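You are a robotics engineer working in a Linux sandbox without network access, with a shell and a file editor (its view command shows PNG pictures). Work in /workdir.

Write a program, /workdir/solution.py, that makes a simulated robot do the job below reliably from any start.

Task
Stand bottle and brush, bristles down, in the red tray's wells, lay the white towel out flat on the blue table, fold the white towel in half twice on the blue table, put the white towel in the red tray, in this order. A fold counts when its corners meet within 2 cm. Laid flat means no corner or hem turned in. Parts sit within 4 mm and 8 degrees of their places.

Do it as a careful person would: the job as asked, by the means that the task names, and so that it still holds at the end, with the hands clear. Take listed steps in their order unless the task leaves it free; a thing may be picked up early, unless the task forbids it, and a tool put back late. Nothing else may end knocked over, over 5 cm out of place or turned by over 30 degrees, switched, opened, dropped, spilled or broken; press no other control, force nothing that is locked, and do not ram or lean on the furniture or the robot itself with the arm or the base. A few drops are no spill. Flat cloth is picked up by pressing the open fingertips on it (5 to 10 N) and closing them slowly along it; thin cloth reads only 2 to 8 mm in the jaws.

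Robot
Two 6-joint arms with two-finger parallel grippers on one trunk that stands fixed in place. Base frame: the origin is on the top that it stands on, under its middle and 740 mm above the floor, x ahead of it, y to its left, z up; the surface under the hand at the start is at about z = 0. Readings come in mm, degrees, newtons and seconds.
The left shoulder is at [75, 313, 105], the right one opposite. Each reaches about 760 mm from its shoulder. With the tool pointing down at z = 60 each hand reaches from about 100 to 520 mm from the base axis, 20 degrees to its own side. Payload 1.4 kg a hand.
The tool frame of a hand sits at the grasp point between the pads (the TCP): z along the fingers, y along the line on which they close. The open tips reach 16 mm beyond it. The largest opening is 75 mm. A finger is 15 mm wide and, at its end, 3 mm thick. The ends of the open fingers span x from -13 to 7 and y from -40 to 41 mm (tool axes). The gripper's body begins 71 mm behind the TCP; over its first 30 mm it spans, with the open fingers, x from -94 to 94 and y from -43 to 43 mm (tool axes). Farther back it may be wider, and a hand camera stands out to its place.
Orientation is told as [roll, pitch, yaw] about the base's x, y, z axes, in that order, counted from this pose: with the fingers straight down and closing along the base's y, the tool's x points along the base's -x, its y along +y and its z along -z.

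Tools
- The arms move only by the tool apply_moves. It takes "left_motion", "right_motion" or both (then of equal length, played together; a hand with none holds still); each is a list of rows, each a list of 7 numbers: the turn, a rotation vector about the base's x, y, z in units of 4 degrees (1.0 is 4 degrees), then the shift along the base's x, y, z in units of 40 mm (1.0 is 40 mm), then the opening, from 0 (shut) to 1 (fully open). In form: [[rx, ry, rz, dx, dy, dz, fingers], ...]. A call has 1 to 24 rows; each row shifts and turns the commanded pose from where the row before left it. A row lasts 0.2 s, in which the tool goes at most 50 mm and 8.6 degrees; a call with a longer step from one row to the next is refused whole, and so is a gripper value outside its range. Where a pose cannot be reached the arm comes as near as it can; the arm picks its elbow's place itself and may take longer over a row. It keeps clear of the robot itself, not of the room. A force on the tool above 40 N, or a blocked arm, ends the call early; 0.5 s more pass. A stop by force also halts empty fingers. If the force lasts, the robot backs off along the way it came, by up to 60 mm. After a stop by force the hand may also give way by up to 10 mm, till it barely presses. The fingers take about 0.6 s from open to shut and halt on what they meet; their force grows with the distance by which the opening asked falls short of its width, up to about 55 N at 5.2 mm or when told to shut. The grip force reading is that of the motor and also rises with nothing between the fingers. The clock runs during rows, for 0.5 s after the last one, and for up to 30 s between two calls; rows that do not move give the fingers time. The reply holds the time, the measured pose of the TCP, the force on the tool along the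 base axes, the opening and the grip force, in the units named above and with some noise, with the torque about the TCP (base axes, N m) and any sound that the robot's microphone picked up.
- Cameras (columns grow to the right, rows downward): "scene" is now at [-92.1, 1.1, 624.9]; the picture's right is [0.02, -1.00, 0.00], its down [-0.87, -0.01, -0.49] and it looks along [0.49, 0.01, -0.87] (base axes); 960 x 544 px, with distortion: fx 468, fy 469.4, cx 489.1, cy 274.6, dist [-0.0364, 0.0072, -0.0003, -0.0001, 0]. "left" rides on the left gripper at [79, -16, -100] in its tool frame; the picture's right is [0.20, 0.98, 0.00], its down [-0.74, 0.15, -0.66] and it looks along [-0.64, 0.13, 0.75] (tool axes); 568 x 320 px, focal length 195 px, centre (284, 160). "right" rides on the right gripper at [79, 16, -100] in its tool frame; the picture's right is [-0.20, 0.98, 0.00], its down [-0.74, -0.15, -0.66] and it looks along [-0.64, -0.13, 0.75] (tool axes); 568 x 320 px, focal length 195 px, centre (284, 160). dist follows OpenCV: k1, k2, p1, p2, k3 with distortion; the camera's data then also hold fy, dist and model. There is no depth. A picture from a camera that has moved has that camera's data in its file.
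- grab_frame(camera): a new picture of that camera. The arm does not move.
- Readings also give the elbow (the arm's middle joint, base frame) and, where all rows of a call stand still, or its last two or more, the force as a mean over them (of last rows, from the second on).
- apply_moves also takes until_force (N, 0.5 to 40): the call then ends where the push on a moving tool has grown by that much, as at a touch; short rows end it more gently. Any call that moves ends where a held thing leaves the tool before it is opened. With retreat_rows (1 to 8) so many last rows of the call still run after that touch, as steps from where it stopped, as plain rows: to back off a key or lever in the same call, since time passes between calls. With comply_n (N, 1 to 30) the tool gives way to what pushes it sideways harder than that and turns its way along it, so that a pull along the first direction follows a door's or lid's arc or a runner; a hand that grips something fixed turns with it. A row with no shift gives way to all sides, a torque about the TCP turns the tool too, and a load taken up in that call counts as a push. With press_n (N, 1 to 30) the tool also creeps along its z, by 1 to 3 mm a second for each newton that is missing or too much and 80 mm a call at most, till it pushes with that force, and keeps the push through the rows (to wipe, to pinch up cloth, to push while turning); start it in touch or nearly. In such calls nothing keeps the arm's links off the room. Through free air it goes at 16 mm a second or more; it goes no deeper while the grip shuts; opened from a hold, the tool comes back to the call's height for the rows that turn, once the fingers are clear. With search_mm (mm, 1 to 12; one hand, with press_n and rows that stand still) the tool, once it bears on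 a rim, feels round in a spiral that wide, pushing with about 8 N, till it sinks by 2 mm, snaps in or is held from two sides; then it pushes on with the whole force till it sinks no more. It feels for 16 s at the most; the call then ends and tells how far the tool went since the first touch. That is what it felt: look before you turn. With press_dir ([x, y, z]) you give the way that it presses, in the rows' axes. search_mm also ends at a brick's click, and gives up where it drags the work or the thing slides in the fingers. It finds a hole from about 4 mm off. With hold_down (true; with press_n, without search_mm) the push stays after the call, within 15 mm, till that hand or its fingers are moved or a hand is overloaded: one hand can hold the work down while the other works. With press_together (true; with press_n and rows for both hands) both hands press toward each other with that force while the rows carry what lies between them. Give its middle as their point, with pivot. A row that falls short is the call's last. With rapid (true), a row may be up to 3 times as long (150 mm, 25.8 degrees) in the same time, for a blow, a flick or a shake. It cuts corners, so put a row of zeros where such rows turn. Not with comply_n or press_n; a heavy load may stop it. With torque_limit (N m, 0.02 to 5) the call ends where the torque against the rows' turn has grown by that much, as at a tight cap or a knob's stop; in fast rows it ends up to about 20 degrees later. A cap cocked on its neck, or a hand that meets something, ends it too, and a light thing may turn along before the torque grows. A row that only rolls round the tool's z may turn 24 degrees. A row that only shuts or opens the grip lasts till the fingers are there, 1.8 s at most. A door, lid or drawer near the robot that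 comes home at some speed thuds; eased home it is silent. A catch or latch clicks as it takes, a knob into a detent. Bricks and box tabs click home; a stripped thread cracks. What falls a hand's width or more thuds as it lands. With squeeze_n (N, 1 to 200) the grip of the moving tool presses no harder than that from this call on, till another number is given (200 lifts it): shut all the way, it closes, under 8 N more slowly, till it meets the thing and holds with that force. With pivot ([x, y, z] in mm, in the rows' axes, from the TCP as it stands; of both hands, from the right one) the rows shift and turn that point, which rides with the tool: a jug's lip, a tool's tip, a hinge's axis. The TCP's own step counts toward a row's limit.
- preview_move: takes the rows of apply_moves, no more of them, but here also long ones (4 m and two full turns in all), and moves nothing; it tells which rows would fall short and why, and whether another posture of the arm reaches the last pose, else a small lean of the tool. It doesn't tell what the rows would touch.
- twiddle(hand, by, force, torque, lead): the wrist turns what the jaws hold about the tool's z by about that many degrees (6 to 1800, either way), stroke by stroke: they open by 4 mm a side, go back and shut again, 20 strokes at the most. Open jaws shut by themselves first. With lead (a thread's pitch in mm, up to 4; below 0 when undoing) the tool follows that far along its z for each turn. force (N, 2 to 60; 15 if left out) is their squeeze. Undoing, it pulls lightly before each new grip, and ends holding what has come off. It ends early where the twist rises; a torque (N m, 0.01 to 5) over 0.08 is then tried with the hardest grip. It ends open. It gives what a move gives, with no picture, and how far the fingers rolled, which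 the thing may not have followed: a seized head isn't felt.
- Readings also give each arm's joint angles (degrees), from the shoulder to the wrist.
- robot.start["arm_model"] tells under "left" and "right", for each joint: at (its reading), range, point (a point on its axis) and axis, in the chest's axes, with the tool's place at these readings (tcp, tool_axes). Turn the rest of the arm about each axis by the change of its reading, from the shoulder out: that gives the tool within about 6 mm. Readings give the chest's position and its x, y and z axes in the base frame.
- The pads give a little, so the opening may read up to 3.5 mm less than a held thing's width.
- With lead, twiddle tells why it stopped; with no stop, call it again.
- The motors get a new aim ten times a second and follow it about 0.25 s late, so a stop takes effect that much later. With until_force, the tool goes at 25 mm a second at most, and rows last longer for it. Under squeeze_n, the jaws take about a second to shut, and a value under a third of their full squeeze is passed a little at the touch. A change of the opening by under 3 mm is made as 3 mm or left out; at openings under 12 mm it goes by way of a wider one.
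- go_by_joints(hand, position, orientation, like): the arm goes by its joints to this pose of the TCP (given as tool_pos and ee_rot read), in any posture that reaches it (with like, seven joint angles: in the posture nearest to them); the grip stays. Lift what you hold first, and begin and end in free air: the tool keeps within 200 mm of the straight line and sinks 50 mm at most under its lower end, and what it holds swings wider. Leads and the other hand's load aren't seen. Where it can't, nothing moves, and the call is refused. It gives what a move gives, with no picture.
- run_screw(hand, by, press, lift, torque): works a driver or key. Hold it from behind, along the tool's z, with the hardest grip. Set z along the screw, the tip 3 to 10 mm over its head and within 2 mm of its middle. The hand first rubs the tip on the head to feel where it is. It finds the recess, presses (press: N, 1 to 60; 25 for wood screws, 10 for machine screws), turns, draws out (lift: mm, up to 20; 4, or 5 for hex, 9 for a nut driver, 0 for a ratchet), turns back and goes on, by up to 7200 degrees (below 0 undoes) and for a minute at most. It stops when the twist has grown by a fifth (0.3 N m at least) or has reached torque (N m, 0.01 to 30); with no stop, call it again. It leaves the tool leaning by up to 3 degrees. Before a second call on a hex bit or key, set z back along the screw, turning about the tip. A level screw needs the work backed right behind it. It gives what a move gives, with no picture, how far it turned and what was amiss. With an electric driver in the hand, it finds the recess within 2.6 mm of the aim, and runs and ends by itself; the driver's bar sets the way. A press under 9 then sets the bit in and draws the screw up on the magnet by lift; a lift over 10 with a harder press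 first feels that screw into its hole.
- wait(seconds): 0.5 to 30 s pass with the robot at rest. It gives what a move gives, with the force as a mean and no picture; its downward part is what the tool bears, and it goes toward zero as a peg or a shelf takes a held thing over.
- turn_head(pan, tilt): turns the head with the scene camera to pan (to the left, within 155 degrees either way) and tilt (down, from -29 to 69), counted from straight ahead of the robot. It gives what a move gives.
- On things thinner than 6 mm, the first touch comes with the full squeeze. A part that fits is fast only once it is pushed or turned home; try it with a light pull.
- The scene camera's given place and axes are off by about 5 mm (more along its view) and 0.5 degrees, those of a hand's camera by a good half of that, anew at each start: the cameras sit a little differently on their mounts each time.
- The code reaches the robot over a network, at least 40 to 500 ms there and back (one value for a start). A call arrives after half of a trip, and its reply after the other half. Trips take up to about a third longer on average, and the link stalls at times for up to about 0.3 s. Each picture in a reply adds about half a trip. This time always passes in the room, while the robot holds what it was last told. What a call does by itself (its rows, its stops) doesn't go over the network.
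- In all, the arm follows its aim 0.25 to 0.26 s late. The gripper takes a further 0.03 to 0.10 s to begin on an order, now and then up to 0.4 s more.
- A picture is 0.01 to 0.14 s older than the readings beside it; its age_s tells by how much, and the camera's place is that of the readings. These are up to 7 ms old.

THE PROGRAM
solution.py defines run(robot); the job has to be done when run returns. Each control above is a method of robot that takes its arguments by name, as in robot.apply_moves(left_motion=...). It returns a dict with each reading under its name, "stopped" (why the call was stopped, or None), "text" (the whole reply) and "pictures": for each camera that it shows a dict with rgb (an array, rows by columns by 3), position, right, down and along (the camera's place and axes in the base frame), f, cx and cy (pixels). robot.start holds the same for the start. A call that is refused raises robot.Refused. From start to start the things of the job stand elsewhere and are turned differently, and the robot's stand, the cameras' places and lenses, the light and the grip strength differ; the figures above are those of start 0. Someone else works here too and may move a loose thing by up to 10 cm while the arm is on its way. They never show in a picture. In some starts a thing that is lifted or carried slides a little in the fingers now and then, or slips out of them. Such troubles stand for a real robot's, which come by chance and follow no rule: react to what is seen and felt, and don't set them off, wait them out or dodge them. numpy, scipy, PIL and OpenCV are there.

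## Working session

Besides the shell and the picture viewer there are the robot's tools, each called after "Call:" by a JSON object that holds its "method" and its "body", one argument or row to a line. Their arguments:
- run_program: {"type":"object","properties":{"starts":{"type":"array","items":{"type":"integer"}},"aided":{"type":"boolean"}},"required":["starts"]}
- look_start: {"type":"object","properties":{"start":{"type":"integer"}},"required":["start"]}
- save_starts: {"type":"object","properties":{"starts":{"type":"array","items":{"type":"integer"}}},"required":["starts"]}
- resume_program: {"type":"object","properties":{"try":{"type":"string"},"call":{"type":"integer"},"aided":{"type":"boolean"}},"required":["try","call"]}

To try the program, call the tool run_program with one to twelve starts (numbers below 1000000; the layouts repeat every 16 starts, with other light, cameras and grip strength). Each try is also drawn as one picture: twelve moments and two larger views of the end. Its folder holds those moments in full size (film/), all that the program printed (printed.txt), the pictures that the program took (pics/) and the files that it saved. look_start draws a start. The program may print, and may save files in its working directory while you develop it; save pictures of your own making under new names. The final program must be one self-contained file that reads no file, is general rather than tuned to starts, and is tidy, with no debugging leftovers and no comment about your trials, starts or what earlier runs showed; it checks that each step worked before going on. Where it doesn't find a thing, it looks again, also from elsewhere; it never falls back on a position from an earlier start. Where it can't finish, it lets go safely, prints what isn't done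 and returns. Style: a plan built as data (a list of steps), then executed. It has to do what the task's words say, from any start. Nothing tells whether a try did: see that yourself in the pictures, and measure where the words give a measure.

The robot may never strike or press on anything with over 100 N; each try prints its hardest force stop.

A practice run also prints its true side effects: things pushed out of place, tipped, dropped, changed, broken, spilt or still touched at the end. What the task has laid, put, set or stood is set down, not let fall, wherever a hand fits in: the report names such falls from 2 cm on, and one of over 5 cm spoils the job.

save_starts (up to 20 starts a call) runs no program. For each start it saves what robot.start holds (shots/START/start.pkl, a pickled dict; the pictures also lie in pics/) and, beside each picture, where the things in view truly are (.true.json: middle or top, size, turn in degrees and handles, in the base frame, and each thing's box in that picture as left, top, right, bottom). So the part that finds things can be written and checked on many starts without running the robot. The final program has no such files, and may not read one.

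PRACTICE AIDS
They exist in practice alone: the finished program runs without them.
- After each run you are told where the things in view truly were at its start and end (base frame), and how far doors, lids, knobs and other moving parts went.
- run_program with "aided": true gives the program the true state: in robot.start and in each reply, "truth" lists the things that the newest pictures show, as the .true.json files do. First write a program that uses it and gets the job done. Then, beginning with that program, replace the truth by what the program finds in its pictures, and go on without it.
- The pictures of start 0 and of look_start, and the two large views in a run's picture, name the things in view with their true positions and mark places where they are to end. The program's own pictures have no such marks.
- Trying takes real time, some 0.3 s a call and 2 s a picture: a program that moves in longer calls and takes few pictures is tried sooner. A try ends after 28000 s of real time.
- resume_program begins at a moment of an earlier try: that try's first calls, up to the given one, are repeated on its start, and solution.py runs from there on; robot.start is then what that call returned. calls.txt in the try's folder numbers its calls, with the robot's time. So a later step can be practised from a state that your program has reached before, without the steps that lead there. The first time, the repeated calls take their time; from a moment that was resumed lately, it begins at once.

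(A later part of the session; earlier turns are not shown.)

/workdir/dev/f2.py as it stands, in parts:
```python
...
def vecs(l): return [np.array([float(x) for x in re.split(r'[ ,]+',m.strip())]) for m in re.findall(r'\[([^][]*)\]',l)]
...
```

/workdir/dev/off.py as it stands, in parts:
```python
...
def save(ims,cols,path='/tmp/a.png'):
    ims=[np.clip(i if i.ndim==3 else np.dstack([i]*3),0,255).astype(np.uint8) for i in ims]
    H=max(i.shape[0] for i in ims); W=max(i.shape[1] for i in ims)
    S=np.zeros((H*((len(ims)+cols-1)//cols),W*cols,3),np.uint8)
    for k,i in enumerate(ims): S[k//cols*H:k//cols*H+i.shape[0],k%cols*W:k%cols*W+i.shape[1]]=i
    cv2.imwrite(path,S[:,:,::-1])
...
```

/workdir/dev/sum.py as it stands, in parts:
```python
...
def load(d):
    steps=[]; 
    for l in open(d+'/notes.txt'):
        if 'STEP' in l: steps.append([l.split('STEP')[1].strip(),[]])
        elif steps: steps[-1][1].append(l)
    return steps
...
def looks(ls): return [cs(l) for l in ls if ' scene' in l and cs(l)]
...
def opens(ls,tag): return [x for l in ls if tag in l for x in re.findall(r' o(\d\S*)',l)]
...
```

```bash
cd /workdir && python3 dev/sum.py 051 flat | cut -c1-250; for s in 202 203; do awk '/STEP fold_away/{p=1} /STEP stow/{p=0} p' runs/051_start$s/notes.txt | grep -v "still there" | cut -c1-200; echo; done
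```

```text
201 lay 3.8/2.4 open1.0 T top10 nr227,-437 nl229,-16| 
202 lay 6.3/4.1 open1.0 T top8 nr250,-434 nl256,-12| 
203 lay 4.2/2.7 open0.85 F top37 nr225,-433 nl298,-19| lay 2.3/2.3 open1.0 T top8 nr528,-503 nl531,-87| 
205 
207 lay 3.9/2.3 open0.99 T top8 nr272,-322 nl277,98| 
210 
 167.1 STEP fold_away
 167.1 look 020 scene  [[250, -434, 3], [546, -435, 3], [551, -23, 3], [256, -12, 3]] top 8.0 open 1.0
 180.2 look 021 scene  [[250, -434, 3], [546, -435, 3], [551, -23, 3], [256, -12, 3]] top 8.0 open 1.0
 180.2 look 022 left  [[250, -434, 3], [546, -435, 3], [551, -23, 3], [256, -12, 3]] top 8.0 open 1.0
 180.2 hand sees left [252.  -15.5   0. ] [10.1  1.6  0. ] 0 0.99
 189.3 pressed L [260.9, -27.5, 24.9] [16.9, -0.4, -91.2] F[-0.8, -1.4, 5.5] o32.6 g0.0 
 194.1 pinched L [278.2, -28.0, 29.5] [18.4, -0.3, -91.5] F[-1.6, 0.4, 1.2] o2.2 g53.4 
 199.0 look 023 right  [[248, -430, 3], [545, -435, 3], [551, -23, 3], [278, -14, 17]] top 17.0 open 0.99
 199.0 hand sees right [ 246.5 -433.5    0. ] [-9.7 -7.3  0. ] 2 0.91
 206.9 pressed R [234.2, -421.9, 17.8] [17.3, -0.8, -89.4] F[-2.0, -0.2, 6.4] o31.8 g0.3 
 211.2 pinched R [251.2, -420.4, 21.2] [18.2, -0.1, -89.4] F[-0.6, -0.9, 0.0] o2.6 g47.0 
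 211.2 held left [ 21.3 -17.2  14. ]
 211.2 held right [20.4 17.3  6. ]
 214.3 pulled L [197.4, -33.9, 30.8] [1.7, 0.0, -91.6] F[1.1, 1.7, 2.9] o2.2 g53.4 R [163.9, -423.2, 30.7] [0.0, 0.4, -89.1] F[1.1, 0.9, -1.9] o2.2 g46.4 
 219.4 look 024 left  [[404, -441, 51], [469, -440, 4], [473, -18, 3], [408, -32, 52]] top 52.0 open 0.62
 219.4 corner left [481.6 -21.8   0. ] [-4.5  7.5  0. ]
 219.4 look 025 right  [[404, -441, 51], [469, -440, 4], [473, -18, 3], [408, -32, 52]] top 52.0 open 0.62
 219.4 corner right [ 457.3 -441.8    0. ] [ 9. -4.  0.]
 225.4 look 026 left  [[450, -445, 32], [469, -439, 4], [473, -18, 3], [450, -23, 37]] top 37.0 open 0.54
 225.4 corner left [477.1 -14.3   0. ] [ 0.  -0.5  0. ]
 225.4 look 027 right  [[450, -445, 32], [469, -439, 4], [473, -18, 3], [450, -23, 37]] top 37.0 open 0.54
 225.4 corner right [ 466.3 -445.8    0. ] [0.  0.5 0. ]
 230.9 look 028 left  [[459, -446, 20], [472, -439, 3], [473, -17, 3], [461, -25, 32]] top 33.0 open 0.53
 230.9 corner left [477.1 -14.8   0. ] [-1.5  1.5  0. ]
 230.9 look 029 right  [[459, -446, 20], [472, -439, 3], [473, -17, 3], [461, -25, 32]] top 33.0 open 0.53
 230.9 corner right [ 466.3 -445.3    0. ] [3.5 3.5 0. ]
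 230.9 chase
 237.1 over L [459.2, -34.2, 44.6] [13.9, -10.8, -92.6] F[-0.8, 1.5, -1.2] o2.2 g53.8 R [459.6, -427.5, 33.9] [0.1, -0.1, -89.2] F[-0.8, -0.2, 1.1] o2.2 g46.1 
 237.1 tips [462.8 -40.2  29.9] [ 459.7 -430.5   17.9]
 240.5 CHECK fold the towel in half
 248.9 look 030 scene  [[474, -441, 17], [473, -438, 3], [473, -17, 3], [476, -26, 17]] top 20.0 open 0.53
 248.9 size [426.7 421.3] [150.1 148.2]
 248.9 STEP draw_strip
 248.9 look 031 scene  [[474, -441, 17], [473, -438, 3], [473, -17, 3], [476, -26, 17]] top 20.0 open 0.53
 260.1 look 032 scene  [[474, -441, 17], [473, -438, 3], [473, -17, 3], [476, -26, 17]] top 20.0 open 0.53
 266.1 slide L [371.7, -79.0, 25.9] [8.3, -3.5, -119.3] F[0.7, -2.8, 6.8] o16.3 g0.0 R [367.7, -383.2, 19.1] [0.1, -0.4, -44.9] F[0.1, 0.0, 4.2] o16.6 g0.0 
 269.4 slid L [244.9, -86.4, 27.1] [12.5, -3.7, -119.6] F[4.4, -3.0, 6.5] o15.9 g0.1 R [234.9, -384.3, 19.3] [2.4, -2.9, -45.3] F[3.9, -0.1, 8.0] o16.3 g0.1 
 269.4 ways [-147.3    0.8    0. ] [-149.     0.8    0. ]
 273.1 CHECK draw the folded towel in line with the tray
 282.7 look 033 scene  [[331, -437, 16], [330, -434, 3], [334, -13, 3], [336, -21, 16]] top 20.0 open 0.52
 282.7 in line [265.  -16.1   0. ] [ 262.5 -438.8    0. ]
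 282.7 STEP fold_across
 282.7 look 034 scene  [[331, -437, 16], [330, -434, 3], [334, -13, 3], [336, -21, 16]] top 20.0 open 0.52
 290.9 look 035 right  [[331, -437, 16], [330, -434, 3], [334, -13, 3], [336, -21, 16]] top 20.0 open 0.52
 290.9 hand sees right [ 209.  -432.5    0. ] [-21.  -6.   0.] 0 0.87
 296.5 look 036 right  [[331, -437, 16], [330, -434, 3], [334, -13, 3], [336, -21, 16]] top 20.0 open 0.52
 296.5 dry 10.0 [-0.3  0.6 -0.6]
 303.3 look 037 right  [[331, -437, 16], [330, -434, 3], [334, -13, 3], [336, -21, 16]] top 20.0 open 0.52
 303.3 hand sees right [207.1  -8.3   0. ] [ 1.5 15.1  0. ] 2 0.96
 306.6 look 038 scene  [[331, -437, 16], [330, -434, 3], [334, -13, 3], [336, -21, 16]] top 20.0 open 0.52
 306.6 look 039 right  [[331, -437, 16], [330, -434, 3], [334, -13, 3], [336, -21, 16]] top 20.0 open 0.52
 306.6 hand sees right [268.9  -0.3   0. ] [ 3.1 -1.9  0. ] 2 0.99
 313.1 pressed R [267.1, -3.1, 22.5] [-9.3, 0.5, 1.4] F[1.8, 2.6, 7.0] o42.5 g0.1 
 318.5 pinched R [262.7, -22.9, 29.0] [-9.9, 1.4, 1.6] F[-1.5, -0.5, -0.6] o4.4 g50.6 
 318.5 held [ -3.5 -23.1  13.2]
 326.6 short R [246.7, -415.5, 71.6] [35.5, -4.8, -5.3] F[-0.7, 3.9, -1.1] o4.1 g49.7 
 330.0 over R [239.2, -439.2, 38.0] [38.2, 1.9, -5.8] F[-0.3, 0.6, -0.6] o4.1 g49.9 
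 330.0 tips [ 242.8 -429.6   25.3] [ 243.  -428.7   26. ]
 334.0 CHECK fold the towel in half again
 338.7 look 040 scene  [[333, -431, 15], [332, -428, 3], [315, -438, 23], [315, -447, 7]] top 34.0 open 0.28
 338.7 size [216.5 210.2] [151.1 140.9]

 251.6 STEP fold_away
 251.6 look 032 scene  [[528, -503, 5], [231, -501, 3], [233, -79, 3], [531, -87, 7]] top 8.0 open 1.0
 261.2 look 033 scene  [[528, -503, 5], [231, -501, 3], [233, -79, 3], [531, -87, 7]] top 8.0 open 1.0
 261.2 look 034 left  [[528, -503, 5], [231, -501, 3], [233, -79, 3], [531, -87, 7]] top 8.0 open 1.0
 261.2 hand sees left [241.  -82.1   0. ] [ -6.5 -13.8   0. ] -2 0.99
 266.9 pressed L [231.7, -109.1, 28.2] [16.8, 0.5, -92.4] F[0.7, -4.8, 5.3] o31.9 g0.1 
 271.3 pinched L [245.5, -109.6, 33.4] [17.6, 0.1, -92.7] F[-1.4, 3.6, 1.7] o2.3 g60.0 
 275.7 look 035 right  [[528, -503, 5], [230, -499, 3], [254, -82, 11], [531, -87, 7]] top 15.0 open 1.0
 275.7 hand sees right [ 242.7 -505.5    0. ] [-3.5 13.1  0. ] -2 0.85
 283.5 pressed R [238.3, -475.6, 21.4] [16.9, 0.5, -92.6] F[-1.4, -1.0, 6.7] o32.3 g0.1 
 288.3 pinched R [252.5, -471.8, 29.0] [17.3, 1.8, -92.6] F[-0.5, 0.7, -1.4] o2.3 g49.1 
 288.3 held left [ 15.6 -17.1  18.2]
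 288.3 held right [17.7 17.8 13.6]
 291.1 pulled L [174.9, -115.1, 33.7] [1.7, 0.5, -93.3] F[-0.7, 6.0, 2.4] o2.3 g59.8 R [173.1, -476.9, 33.4] [0.8, -0.2, -92.6] F[1.1, -0.9, -1.6] o2.3 g48.5 
 296.0 look 036 left  [[455, -515, 3], [409, -497, 55], [395, -103, 31], [463, -94, 7]] top 55.0 open 0.58
 296.0 corner left [ 464.  -101.1    0. ] [ 5. -6.  0.]
 296.0 look 037 right  [[455, -515, 3], [409, -497, 55], [395, -103, 31], [463, -94, 7]] top 55.0 open 0.58
 296.0 corner right [ 470.1 -492.7    0. ] [-13.   -8.5   0. ]
 301.3 look 038 left  [[457, -515, 3], [433, -506, 38], [448, -106, 29], [463, -94, 7]] top 40.0 open 0.52
 301.3 corner left [ 469.  -107.1    0. ] [-3.  4.  0.]
 301.3 look 039 right  [[457, -515, 3], [433, -506, 38], [448, -106, 29], [463, -94, 7]] top 40.0 open 0.52
 301.3 corner right [ 457.1 -501.2    0. ] [3.5 0.  0. ]
 303.4 look 040 left  [[467, -514, 3], [447, -507, 27], [454, -103, 15], [464, -92, 5]] top 27.0 open 0.52
 303.4 corner left [ 466.  -103.1    0. ] [-0.5  3.5  0. ]
 303.4 look 041 right  [[467, -514, 3], [447, -507, 27], [454, -103, 15], [464, -92, 5]] top 27.0 open 0.52
 303.4 corner right [ 460.6 -501.2    0. ] [9.5 0.5 0. ]
 303.4 chase
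 308.9 over L [447.6, -117.3, 46.0] [22.2, -20.0, -96.8] F[1.9, -3.0, 0.1] o2.3 g60.0 R [458.6, -485.7, 33.4] [-0.5, 0.2, -92.7] F[-1.2, -0.1, -0.8] o2.3 g48.4 
 308.9 tips [ 452.7 -125.8   33.1] [ 458.3 -488.6   17.4]
 312.2 CHECK fold the towel in half
 320.5 look 042 scene  [[472, -512, 3], [470, -505, 19], [465, -102, 15], [464, -93, 7]] top 20.0 open 0.52
 320.5 size [422.1 417.2] [140.4 151.3]
 320.5 STEP draw_strip
 320.5 look 043 scene  [[472, -512, 3], [470, -505, 19], [465, -102, 15], [464, -93, 7]] top 20.0 open 0.52
 333.3 look 044 scene  [[472, -512, 3], [470, -505, 19], [465, -102, 15], [464, -93, 7]] top 20.0 open 0.52
 338.7 slide L [370.7, -148.9, 34.6] [21.2, -10.0, -121.4] F[1.5, -3.6, 6.2] o16.3 g0.0 R [376.5, -449.7, 22.4] [0.0, -0.4, -44.7] F[0.3, -1.4, 6.0] o16.3 g0.2 
 341.9 slid L [247.3, -145.6, 35.5] [26.0, -11.3, -121.9] F[3.2, -2.8, 6.2] o16.0 g0.1 R [249.7, -441.8, 21.4] [1.1, -4.6, -45.1] F[4.0, -0.2, 9.0] o16.3 g0.0 
 341.9 ways [-139.3   16.9    0. ] [-147.4   16.7    0. ]
 346.0 CHECK draw the folded towel in line with the tray
 355.3 look 045 scene  [[329, -499, 3], [326, -492, 18], [334, -87, 12], [333, -79, 7]] top 19.0 open 0.52
 355.3 in line [270.4 -76.9   0. ] [ 272.5 -502.9    0. ]
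 355.3 STEP fold_across
 355.3 look 046 scene  [[329, -499, 3], [326, -492, 18], [334, -87, 12], [333, -79, 7]] top 19.0 open 0.52
 362.2 look 047 right  [[329, -499, 3], [326, -492, 18], [334, -87, 12], [333, -79, 7]] top 19.0 open 0.52
 362.2 hand sees right [ 216.2 -503.3    0. ] [-5.3 24.4  0. ] -4 0.76
 366.8 look 048 right  [[330, -497, 3], [328, -490, 18], [334, -87, 12], [333, -79, 7]] top 19.0 open 0.52
 366.8 dry 14.5 [-0.3  0.8 -0.7]
 372.3 look 049 right  [[330, -497, 3], [328, -490, 18], [334, -87, 12], [333, -79, 7]] top 19.0 open 0.52
 372.3 hand sees right [215.8 -72.    0. ] [-10.2  -5.6   0. ] -2 0.99
 375.7 look 050 scene  [[330, -497, 3], [328, -490, 18], [334, -87, 12], [333, -79, 7]] top 19.0 open 0.52
 375.7 look 051 right  [[330, -497, 3], [328, -490, 18], [334, -87, 12], [333, -79, 7]] top 19.0 open 0.52
 375.7 hand sees right [266.  -83.1   0. ] [ 3.  -0.1  0. ] -2 0.99
 382.2 pressed R [265.3, -84.1, 21.6] [-9.4, -0.2, -1.4] F[1.4, 0.4, 6.5] o42.2 g0.1 
 387.2 pinched R [259.2, -102.2, 29.7] [-9.4, 1.2, -1.7] F[-0.2, 0.4, -2.2] o4.6 g38.6 
 387.2 held [ -4.2 -21.9  13.9]
 394.9 short R [261.8, -455.5, 74.1] [32.5, -5.7, -8.1] F[-2.4, 3.4, -1.9] o4.2 g38.5 
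 398.1 over R [258.5, -476.4, 39.7] [35.3, -0.2, -8.8] F[-1.3, 2.7, 1.1] o4.6 g38.5 
 398.1 tips [ 262.9 -467.7   26.7] [ 263.3 -468.6   26. ]
 401.8 CHECK fold the towel in half again
 406.2 look 052 scene  [[330, -489, 3], [329, -483, 9], [323, -498, 10], [326, -496, 17]] top 41.0 open 0.26
 406.2 size [206.  206.8] [147.1 136.9]
```

```bash
cd /workdir && cat > dev/lastscenes.py <<'E'
import sys,glob,cv2,numpy as np
# usage: run n starts... -> last n scene pictures of an unaided run, cropped to the towel lane
run,n=sys.argv[1],int(sys.argv[2]); rows=[]
for s in sys.argv[3:]:
    fs=sorted(glob.glob(f'/workdir/runs/{run}_start{s}/pics/*_scene.png'))
    keep=[]
    for f in fs:
        im=cv2.imread(f)
        keep.append((f,im))
    idx=[-1,-3,-4,-6,-8,-11,-12,-13][:n][::-1]
    row=[]
    for i in idx:
        f,im=keep[i]; im=im[190:440,300:860].copy() if i!=-1 else im[190:440,150:710].copy()
        cv2.putText(im,f'{s} {f[-13:-10]}',(4,14),0,.5,(0,255,255),1); row.append(im)
    rows.append(np.hstack(row))
cv2.imwrite('/tmp/a.png',np.vstack(rows))
E
ls runs/050_start210/pics/*.png | xargs -n1 basename | tr '\n' ' '; echo;  ls runs/050_start201/pics/*.png | xargs -n1 basename | tr '\n' ' '; python3 dev/lastscenes.py 050 3 201 210 205 202
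```

```text
000_left.png 000_right.png 000_scene.png 004_scene.png 007_left.png 010_left.png 017_left.png 024_left.png 028_left.png 031_left.png 036_left.png 050_scene.png 051_scene.png 053_left.png 059_left.png 066_left.png 072_left.png 077_left.png 080_left.png 086_left.png 090_left.png 106_scene.png 107_scene.png 111_scene.png 112_right.png 127_scene.png 132_left.png 155_scene.png 156_scene.png 163_scene.png 164_left.png 177_scene.png 178_left.png 192_right.png 205_left.png 206_right.png 213_left.png 214_right.png 220_left.png 221_right.png 227_scene.png 228_scene.png 234_scene.png 246_scene.png 247_scene.png 250_right.png 256_right.png 259_right.png 261_scene.png 262_right.png 283_scene.png 284_scene.png 288_scene.png 305_scene.png 310_scene.png 
000_left.png 000_right.png 000_scene.png 004_scene.png 007_left.png 010_left.png 017_left.png 024_left.png 029_left.png 032_left.png 038_left.png 052_scene.png 053_scene.png 056_left.png 059_left.png 066_left.png 073_left.png 080_left.png 087_left.png 092_left.png 095_left.png 099_left.png 112_scene.png 113_scene.png 118_scene.png 119_right.png 132_scene.png 137_left.png 160_scene.png 161_scene.png 165_scene.png 177_scene.png 178_scene.png 184_scene.png 185_left.png 198_right.png 216_scene.png 217_scene.png 223_scene.png 224_left.png 238_right.png 258_scene.png 259_scene.png 265_scene.png 277_scene.png 278_scene.png 282_scene.png 283_left.png 296_right.png 311_left.png 312_right.png 315_left.png 316_right.png 320_left.png 321_right.png 332_scene.png 333_scene.png 339_scene.png 350_scene.png 351_scene.png 354_right.png 358_right.png 361_right.png 367_scene.png 368_right.png 388_scene.png 389_scene.png 393_scene.png 408_scene.png 413_scene.png 
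```

```bash
cd /workdir && cat > dev/lastscenes.py <<'E'
import sys,glob,cv2,numpy as np
# usage: run starts... -> scenes before fold 1, after fold 1, after fold 2, in the tray (of an unaided run)
run=sys.argv[1]; rows=[]
for s in sys.argv[2:]:
    fs=sorted(glob.glob(f'/workdir/runs/{run}_start{s}/pics/*_scene.png')); row=[]
    for i in (-13,-11,-5,-1):
        f=fs[i]; im=cv2.imread(f); im=(im[150:400,480:860] if i!=-1 else im[150:400,230:610]).copy()
        cv2.putText(im,f'{s} {f[-13:-10]}',(4,14),0,.5,(0,255,255),1); row.append(im)
    rows.append(np.hstack(row))
cv2.imwrite('/tmp/a.png',np.vstack(rows))
E
python3 dev/lastscenes.py 050 201 210 205 202
```

```text
(no output)
```

View /tmp/a.png

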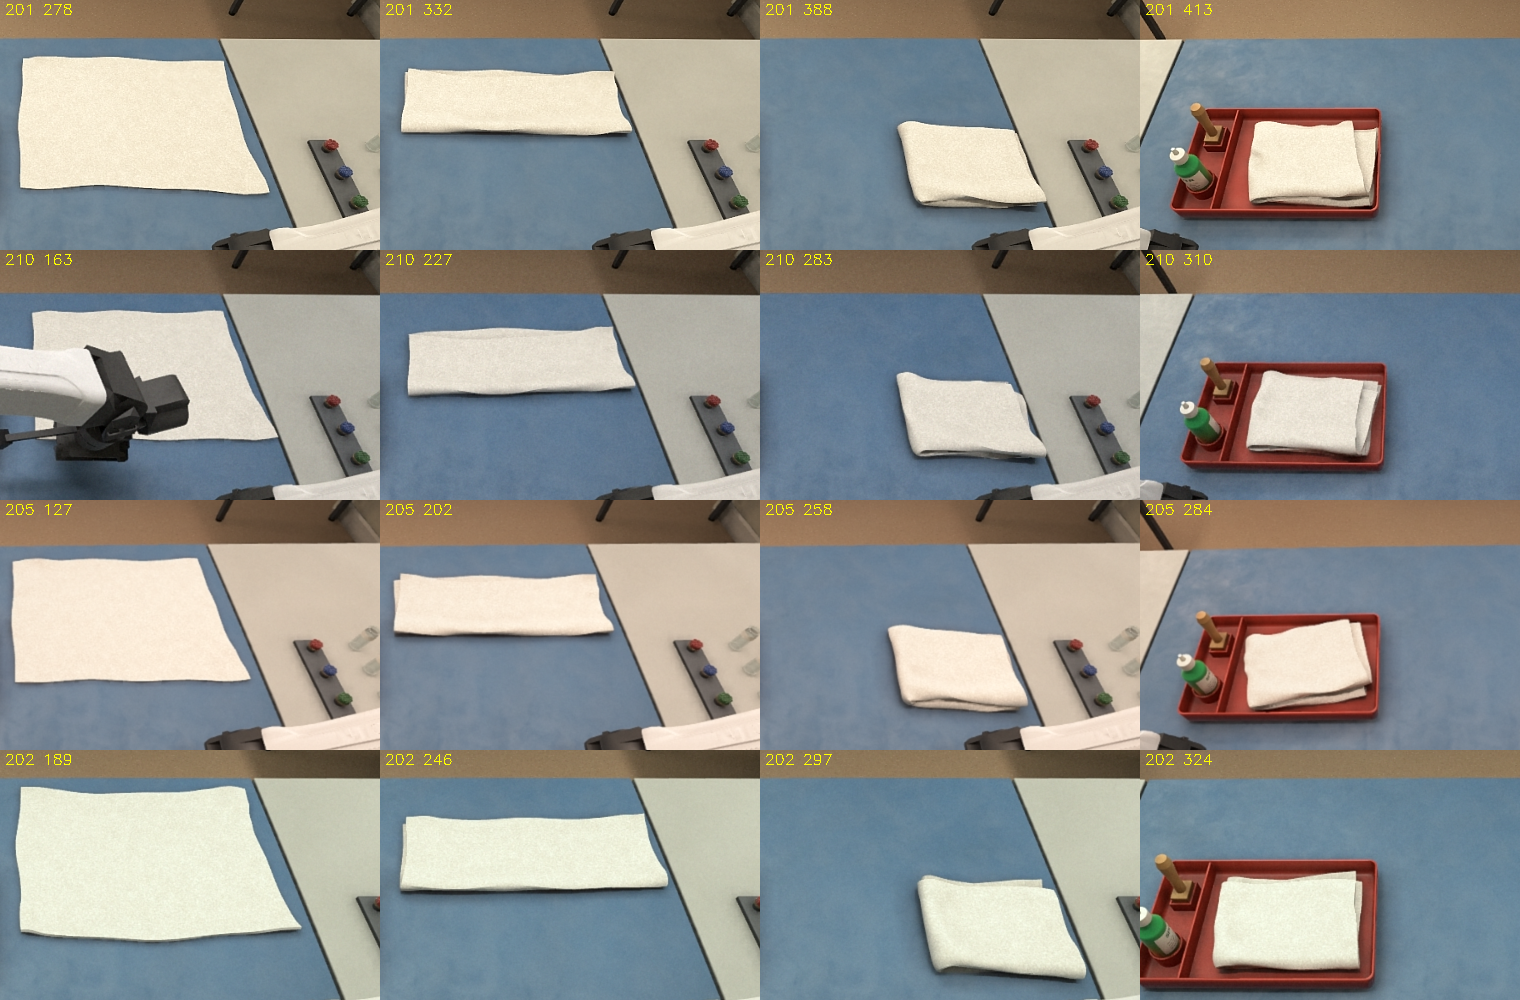

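```bash
cd /workdir && cat dev/f2.py | head -30; cat > dev/f2reg.py <<'E'
exec(open('/workdir/dev/f2.py').read().split('for run in')[0])
import re
rows=[]
for run,ox,oy in (('047',-4,None),('048',-4,14),('049',-6.5,9),('051',-5,9)):
  for d in sorted(glob.glob(f'/workdir/runs/{run}_start*'),key=lambda d:int(d.split('start')[1])):
    S=load(d); f1=[ls for n,ls in S if n=='fold_away']; f2=[ls for n,ls in S if n=='fold_across']
    if len(f2)!=1 or not any(' over ' in l for l in f2[0]): continue
    ls=f2[0]; L=[c[0] for c in looks(ls)]; a,b=L[0],L[-1]
    o=[1,0,3,2] if a[1][2]<a[0][2] else [0,1,2,3]   # bottom right, top right, top left, bottom left
    rel=(b[o[1:]]-b[o[0]])[:,:2]
    hs=[l for l in ls if 'hand sees' in l]; e=[vecs(l)[1][:2] for l in hs]; tw=[int(l.split()[-2]) for l in hs]; ag=float(hs[0].split()[-1])
    pz=vecs([l for l in ls if ' pressed R' in l][-1])[0]; pr=vecs([l for l in ls if ' pressed R' in l][-1])[1]
    p1=vecs([l for l in f1[-1] if ' pressed R' in l][-1])[0]; e1=vecs([l for l in f1[-1] if 'hand sees right' in l][-1])[1][:2]
    held=vecs([l for l in ls if ' held ' in l][0])[0]
    sz=[l for l in f1[-1] if ' size ' in l][-1]; dep=vecs(sz)[1]
    f1L=a[o[2]]-a[o[3]]; f1R=a[o[1]]-a[o[0]]
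    dry=[float(l.split()[2]) for l in ls if ' dry ' in l]
    print(run,d.split('start')[1].rjust(3),'T' if o[0]==0 else ' ',f"x: c3 {rel[1][0]-ox:5.1f} c2 {rel[2][0]-ox:5.1f} f1L {f1L[0]:3.0f} f1R {f1R[0]:3.0f} dep {dep[0]-dep[1]:5.1f}| y c3 {rel[1][1]:4.0f} c2 {rel[2][1]:4.0f} f1L {f1L[1]:3.0f} | eR {e[0][0]:5.1f},{e[0][1]:5.1f} t{tw[0]:2d} a{ag} eL {e[1][0]+e[2][0]:5.1f},{e[1][1]+e[2][1]:5.1f} ({e[2][0]:4.1f}) t{tw[2]:2d} pz {pz[2]:4.1f} p1z {p1[2]:4.1f} e1 {e1[0]:5.1f} held {held[0]:4.1f},{held[1]:5.1f} dry {dry} o{opens(ls,'pinched')[-1]}")
    rows.append([rel[1][0]-ox,rel[2][0]-ox,f1L[0],f1R[0],dep[0]-dep[1],*e[0],tw[0],e[1][0]+e[2][0],e[2][0],tw[2],pz[2],p1[2],e1[0],held[0],pz[1]])
np.save('/tmp/f2.npy',rows)
E
python3 dev/f2reg.py
```

```text
import sys,re,glob,ast,numpy as np
exec(open('/workdir/dev/sum.py').read().split('run=sys.argv')[0])
def vecs(l): return [np.array([float(x) for x in re.split(r'[ ,]+',m.strip())]) for m in re.findall(r'\[([^][]*)\]',l)]
for run in sys.argv[1:]:
  for d in sorted(glob.glob(f'/workdir/runs/{run}_start*'),key=lambda d:int(d.split('start')[1])):
    for n,ls in load(d):
        if n=='fold_across' and any(' over ' in l for l in ls):
            L=[c[0] for c in looks(ls)]; g=[l.split()[-1] for l in ls if ' grip ' in l]
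            a,p,o,e=L[0],L[-3],L[-2],L[-1]
            hs=[vecs(l)[1] for l in ls if 'hand sees' in l]; tw=[l.split()[-2] for l in ls if 'hand sees' in l]
            print(d.split('/')[-1],g,opens(ls,'pinched'),opens(ls,'over'),'eL',I((a[3]-a[2])[:2]),'pinch c2',I(p[2]-a[2]),'c3',I(p[3]-a[3]),'c1',I((p[1]-a[1])[:2]),'| over c1',I((o[1]-a[1])[:2]),'c2',I(o[2]-o[1]),'c3',I(o[3]-o[1]),'| end c1',I((e[1]-o[1])[:2]),'c2',I(e[2]-e[1]),'c3',I(e[3]-e[1]),'tw',*tw)
            break
047  96   x: c3  -2.0 c2  -6.0 f1L   5 f1R   3 dep   4.1| y c3  -30 c2  -19 f1L  -9 | eR  -6.4, 16.2 t-2 a0.86 eL  -4.1,  2.9 (-0.1) t 2 pz 22.2 p1z 20.0 e1  -5.4 held -4.1,-23.3 dry [] o4.2
047  99   x: c3 -15.0 c2 -12.0 f1L  -5 f1R   0 dep  -6.7| y c3  -18 c2   -5 f1L -13 | eR -10.8,  3.8 t-4 a0.89 eL   9.2,  5.7 ( 4.9) t-2 pz 17.9 p1z 20.3 e1  -2.1 held -3.1,-22.9 dry [] o4.0
047 101   x: c3 -15.0 c2   1.0 f1L -16 f1R  -4 dep  -8.8| y c3  -16 c2   -3 f1L  -7 | eR   0.6,  8.0 t-4 a0.84 eL   2.0, -1.0 ( 7.0) t 0 pz 21.3 p1z 22.0 e1   0.0 held -0.5,-24.9 dry [] o4.1
047 103   x: c3  13.0 c2   8.0 f1L   5 f1R   3 dep   7.1| y c3  -16 c2   -4 f1L  -9 | eR   6.8, 25.6 t-4 a0.82 eL  -3.9, -0.1 (-1.0) t 0 pz 20.9 p1z 19.7 e1   5.0 held -2.4,-21.6 dry [] o4.1
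047 104   x: c3  -4.0 c2   0.0 f1L  -2 f1R   0 dep  -2.2| y c3   -7 c2    6 f1L  -5 | eR   0.3, 19.2 t-10 a0.84 eL  -6.4,  9.0 (-1.1) t-6 pz 23.3 p1z 27.8 e1   0.0 held -2.8,-24.1 dry [] o4.3
047 106   x: c3 -28.0 c2 -21.0 f1L  -2 f1R  -4 dep  -2.3| y c3  -34 c2   -9 f1L  -9 | eR -22.6,-11.8 t 2 a0.88 eL   1.7, 10.0 ( 4.0) t 2 pz 22.4 p1z 17.7 e1 -14.5 held -3.7,-25.1 dry [] o4.2
047 107   x: c3   0.0 c2  -8.0 f1L   6 f1R   0 dep   1.5| y c3  -29 c2  -19 f1L -10 | eR   8.6, 23.5 t-6 a0.82 eL   3.8, -6.1 ( 0.9) t-2 pz 21.2 p1z 21.9 e1   8.5 held -2.5,-22.2 dry [] o6.2
047 109   x: c3 -11.0 c2 -23.0 f1L  11 f1R  -5 dep   1.9| y c3  -17 c2  -10 f1L -15 | eR   0.8, -6.0 t-2 a0.86 eL   5.5,-14.9 ( 6.9) t 2 pz 22.7 p1z 21.3 e1   1.2 held -3.1,-22.5 dry [] o6.2
047 110   x: c3  -1.0 c2   1.0 f1L   0 f1R   1 dep   2.3| y c3  -21 c2   -8 f1L -10 | eR  10.3,  8.6 t-2 a0.9 eL  11.5,-13.6 ( 2.9) t 2 pz 22.2 p1z 17.2 e1   4.7 held -4.6,-23.8 dry [] o4.2
047 120   x: c3   3.0 c2   2.0 f1L   2 f1R   3 dep   4.4| y c3  -12 c2    0 f1L  -8 | eR  -3.1,  6.5 t-8 a0.83 eL  -6.0,  0.8 ( 0.4) t-8 pz 23.5 p1z 26.9 e1  -2.1 held -3.6,-23.9 dry [] o4.7
047 127   x: c3   4.0 c2   0.0 f1L   0 f1R -11 dep  -9.3| y c3  -15 c2  -15 f1L -17 | eR -10.1, -3.6 t-2 a0.89 eL -14.5, 15.5 (-2.1) t-4 pz 24.4 p1z 26.6 e1  -1.6 held -0.6,-24.1 dry [] o4.5
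048 111   x: c3   4.0 c2   0.0 f1L   1 f1R  -4 dep -12.2| y c3   16 c2   14 f1L -16 | eR  -3.3, -3.8 t-4 a0.88 eL  -7.2, 23.3 ( 3.0) t-2 pz 24.3 p1z 26.4 e1   2.9 held  1.6,-24.5 dry [15.5] o4.0
048 112   x: c3   0.0 c2   2.0 f1L   0 f1R   1 dep   3.0| y c3   -1 c2    8 f1L  -6 | eR  -7.6, 12.3 t-2 a0.86 eL  -6.9, -2.1 ( 4.0) t 4 pz 22.0 p1z 20.0 e1  -7.4 held -2.0,-22.9 dry [18.0] o6.6
048 114   x: c3   0.0 c2   1.0 f1L  -3 f1R   5 dep   5.5| y c3    2 c2   12 f1L  -4 | eR -10.2, -0.9 t-6 a0.84 eL -12.0, 11.1 ( 3.0) t 2 pz 23.6 p1z 24.9 e1  -4.6 held -1.9,-23.9 dry [15.0] o7.7
048 115 T x: c3  -7.0 c2   3.0 f1L  -4 f1R  -5 dep   1.5| y c3   -5 c2    2 f1L  -5 | eR -18.6,  6.3 t-2 a0.88 eL  -1.6,  9.1 ( 4.0) t-2 pz 18.3 p1z 20.2 e1 -10.1 held -3.7,-23.5 dry [14.5] o5.9
048 116   x: c3   2.0 c2   5.0 f1L   1 f1R   0 dep  -1.7| y c3   -8 c2    3 f1L  -9 | eR -10.6, 10.4 t-2 a0.86 eL -12.2,  5.5 ( 1.0) t 2 pz 21.1 p1z 22.4 e1  -9.1 held -0.9,-23.4 dry [15.5] o4.1
048 117   x: c3   3.0 c2   3.0 f1L   1 f1R   2 dep   8.8| y c3  -10 c2    0 f1L -11 | eR -10.6,  5.8 t-4 a0.85 eL -10.9, -2.5 ( 4.0) t 0 pz 21.4 p1z 21.9 e1 -12.0 held -1.5,-20.9 dry [16.0] o4.1
048 118   x: c3   9.0 c2   2.0 f1L   5 f1R   0 dep  -0.3| y c3   -2 c2    6 f1L  -7 | eR  18.1, 19.7 t-2 a0.88 eL  10.0,  6.0 ( 0.0) t 0 pz 21.5 p1z 21.7 e1  15.0 held -1.1,-24.9 dry [16.5] o4.1
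048 119   x: c3   4.0 c2   4.0 f1L  -2 f1R  -2 dep  -2.5| y c3   -2 c2    5 f1L -12 | eR   6.3,  9.8 t-2 a0.83 eL   0.0,-12.0 ( 2.0) t 0 pz 21.1 p1z 19.7 e1   4.0 held -6.0,-23.2 dry [18.5] o6.1
048 123 T x: c3  -2.0 c2 -13.0 f1L  11 f1R -10 dep   7.3| y c3    0 c2    3 f1L -14 | eR  11.0, 14.0 t-2 a0.82 eL   4.7, -8.2 ( 6.0) t-2 pz 21.4 p1z 20.8 e1  11.1 held -3.9,-23.7 dry [14.5] o3.9
049  34   x: c3  -5.5 c2   1.5 f1L  -7 f1R   2 dep  -1.3| y c3   -8 c2    4 f1L  -7 | eR -13.4, -3.5 t-4 a0.87 eL -11.4,  8.3 ( 8.0) t 0 pz 23.6 p1z 24.9 e1 -13.3 held -2.2,-24.3 dry [11.0] o6.5
049  55   x: c3   0.5 c2  -2.5 f1L   5 f1R  -1 dep   2.5| y c3  -11 c2    0 f1L  -6 | eR   4.1,  3.9 t-2 a0.81 eL   1.0,-19.0 ( 1.0) t 2 pz 21.0 p1z 20.3 e1   5.0 held -2.0,-22.9 dry [13.5] o4.2
049  57   x: c3  12.5 c2   6.5 f1L   2 f1R   2 dep   3.6| y c3   -3 c2    7 f1L  -9 | eR  12.0, -8.0 t 0 a0.85 eL  12.0, -0.1 ( 8.0) t 0 pz 21.2 p1z 23.9 e1  13.4 held -1.3,-24.4 dry [11.0] o3.8
049  63   x: c3   2.5 c2  -5.5 f1L   1 f1R  -6 dep  -0.3| y c3    0 c2    3 f1L -11 | eR  -1.3, -8.9 t-4 a0.88 eL  -1.3, 21.0 ( 5.0) t-2 pz 24.1 p1z 26.8 e1   8.7 held  0.9,-23.9 dry [6.5] o4.5
049  82   x: c3  -7.5 c2  -3.5 f1L  -6 f1R   0 dep  -3.8| y c3  -10 c2    1 f1L  -6 | eR   0.3,  4.0 t-4 a0.87 eL  -3.0, 17.2 ( 7.0) t 2 pz 23.5 p1z 24.6 e1   2.0 held -0.8,-25.1 dry [12.5] o6.4
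049  86   x: c3  -0.5 c2  -4.5 f1L   2 f1R  -4 dep   4.7| y c3   -8 c2   -3 f1L -11 | eR   2.1,  3.9 t-2 a0.85 eL   4.8, -6.1 ( 3.0) t 0 pz 21.4 p1z 21.1 e1   0.9 held -0.9,-23.7 dry [13.0] o6.6
049  96   x: c3   0.5 c2  -3.5 f1L   4 f1R  -2 dep  -0.3| y c3  -11 c2   -2 f1L -10 | eR  -1.6, 17.0 t 2 a0.87 eL  -1.0, -1.0 ( 0.0) t 2 pz 21.9 p1z 20.7 e1  -3.4 held  0.1,-24.1 dry [13.0] o3.8
049 113   x: c3  -6.5 c2  -3.5 f1L  -2 f1R   0 dep   0.5| y c3  -12 c2   -4 f1L  -8 | eR -10.9,  2.4 t-2 a0.86 eL   0.4, -7.1 ( 5.0) t 4 pz 22.8 p1z 20.7 e1 -11.0 held -3.9,-21.3 dry [10.5] o4.2
049 118   x: c3  11.5 c2   3.5 f1L   3 f1R   1 dep   1.9| y c3   -2 c2    4 f1L -10 | eR  17.8, 21.4 t-2 a0.88 eL  11.0,  6.0 ( 2.0) t 0 pz 21.2 p1z 21.4 e1  14.5 held -2.4,-23.6 dry [14.5] o6.3
049 121   x: c3  -2.5 c2   0.5 f1L  -3 f1R  -2 dep  -1.7| y c3  -12 c2   -4 f1L  -7 | eR  -5.7, -9.6 t-2 a0.85 eL  -4.7,  6.4 ( 7.0) t 0 pz 21.2 p1z 24.0 e1  -4.5 held -0.7,-22.0 dry [10.5] o6.3
049 123   x: c3   4.5 c2  -0.5 f1L   2 f1R   2 dep   6.7| y c3   -7 c2    7 f1L  -9 | eR  12.9, 12.1 t-4 a0.85 eL   0.6, -7.1 (-2.0) t 0 pz 21.5 p1z 21.5 e1  12.1 held -2.4,-21.4 dry [12.0] o3.9
049 126   x: c3   3.5 c2   4.5 f1L  -3 f1R  -1 dep  -7.2| y c3   -8 c2    2 f1L -13 | eR  17.0, 11.0 t-2 a0.89 eL  13.9,-20.8 ( 4.9) t 2 pz 21.9 p1z 17.6 e1   8.0 held -3.6,-22.3 dry [14.5] o4.1
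051 201   x: c3  -1.0 c2  -6.0 f1L   0 f1R   1 dep   5.8| y c3   -2 c2    4 f1L  -7 | eR  -6.6,  3.7 t-4 a0.86 eL -12.0, 10.0 ( 1.0) t 0 pz 21.3 p1z 23.9 e1  -4.1 held -1.6,-25.0 dry [9.0] o4.2
051 202   x: c3 -12.0 c2 -12.0 f1L   2 f1R   1 dep   1.9| y c3  -19 c2  -10 f1L  -8 | eR -21.0, -6.0 t 0 a0.87 eL   4.6, 13.2 ( 3.1) t 2 pz 22.5 p1z 17.8 e1  -9.7 held -3.5,-23.1 dry [10.0] o4.4
051 203 T x: c3  -2.0 c2   1.0 f1L   1 f1R  -3 dep -10.9| y c3   -9 c2   -7 f1L  -8 | eR  -5.3, 24.4 t-4 a0.76 eL  -7.2, -5.7 ( 3.0) t-2 pz 21.6 p1z 21.4 e1  -3.5 held -4.2,-21.9 dry [14.5] o4.6
051 207   x: c3  10.0 c2   0.0 f1L   2 f1R  -2 dep   3.8| y c3    4 c2    4 f1L -12 | eR  -1.0, -8.0 t-2 a0.87 eL  -7.7, 10.3 ( 0.0) t-2 pz 24.5 p1z 27.1 e1   3.5 held -1.2,-25.8 dry [9.5] o3.9
```

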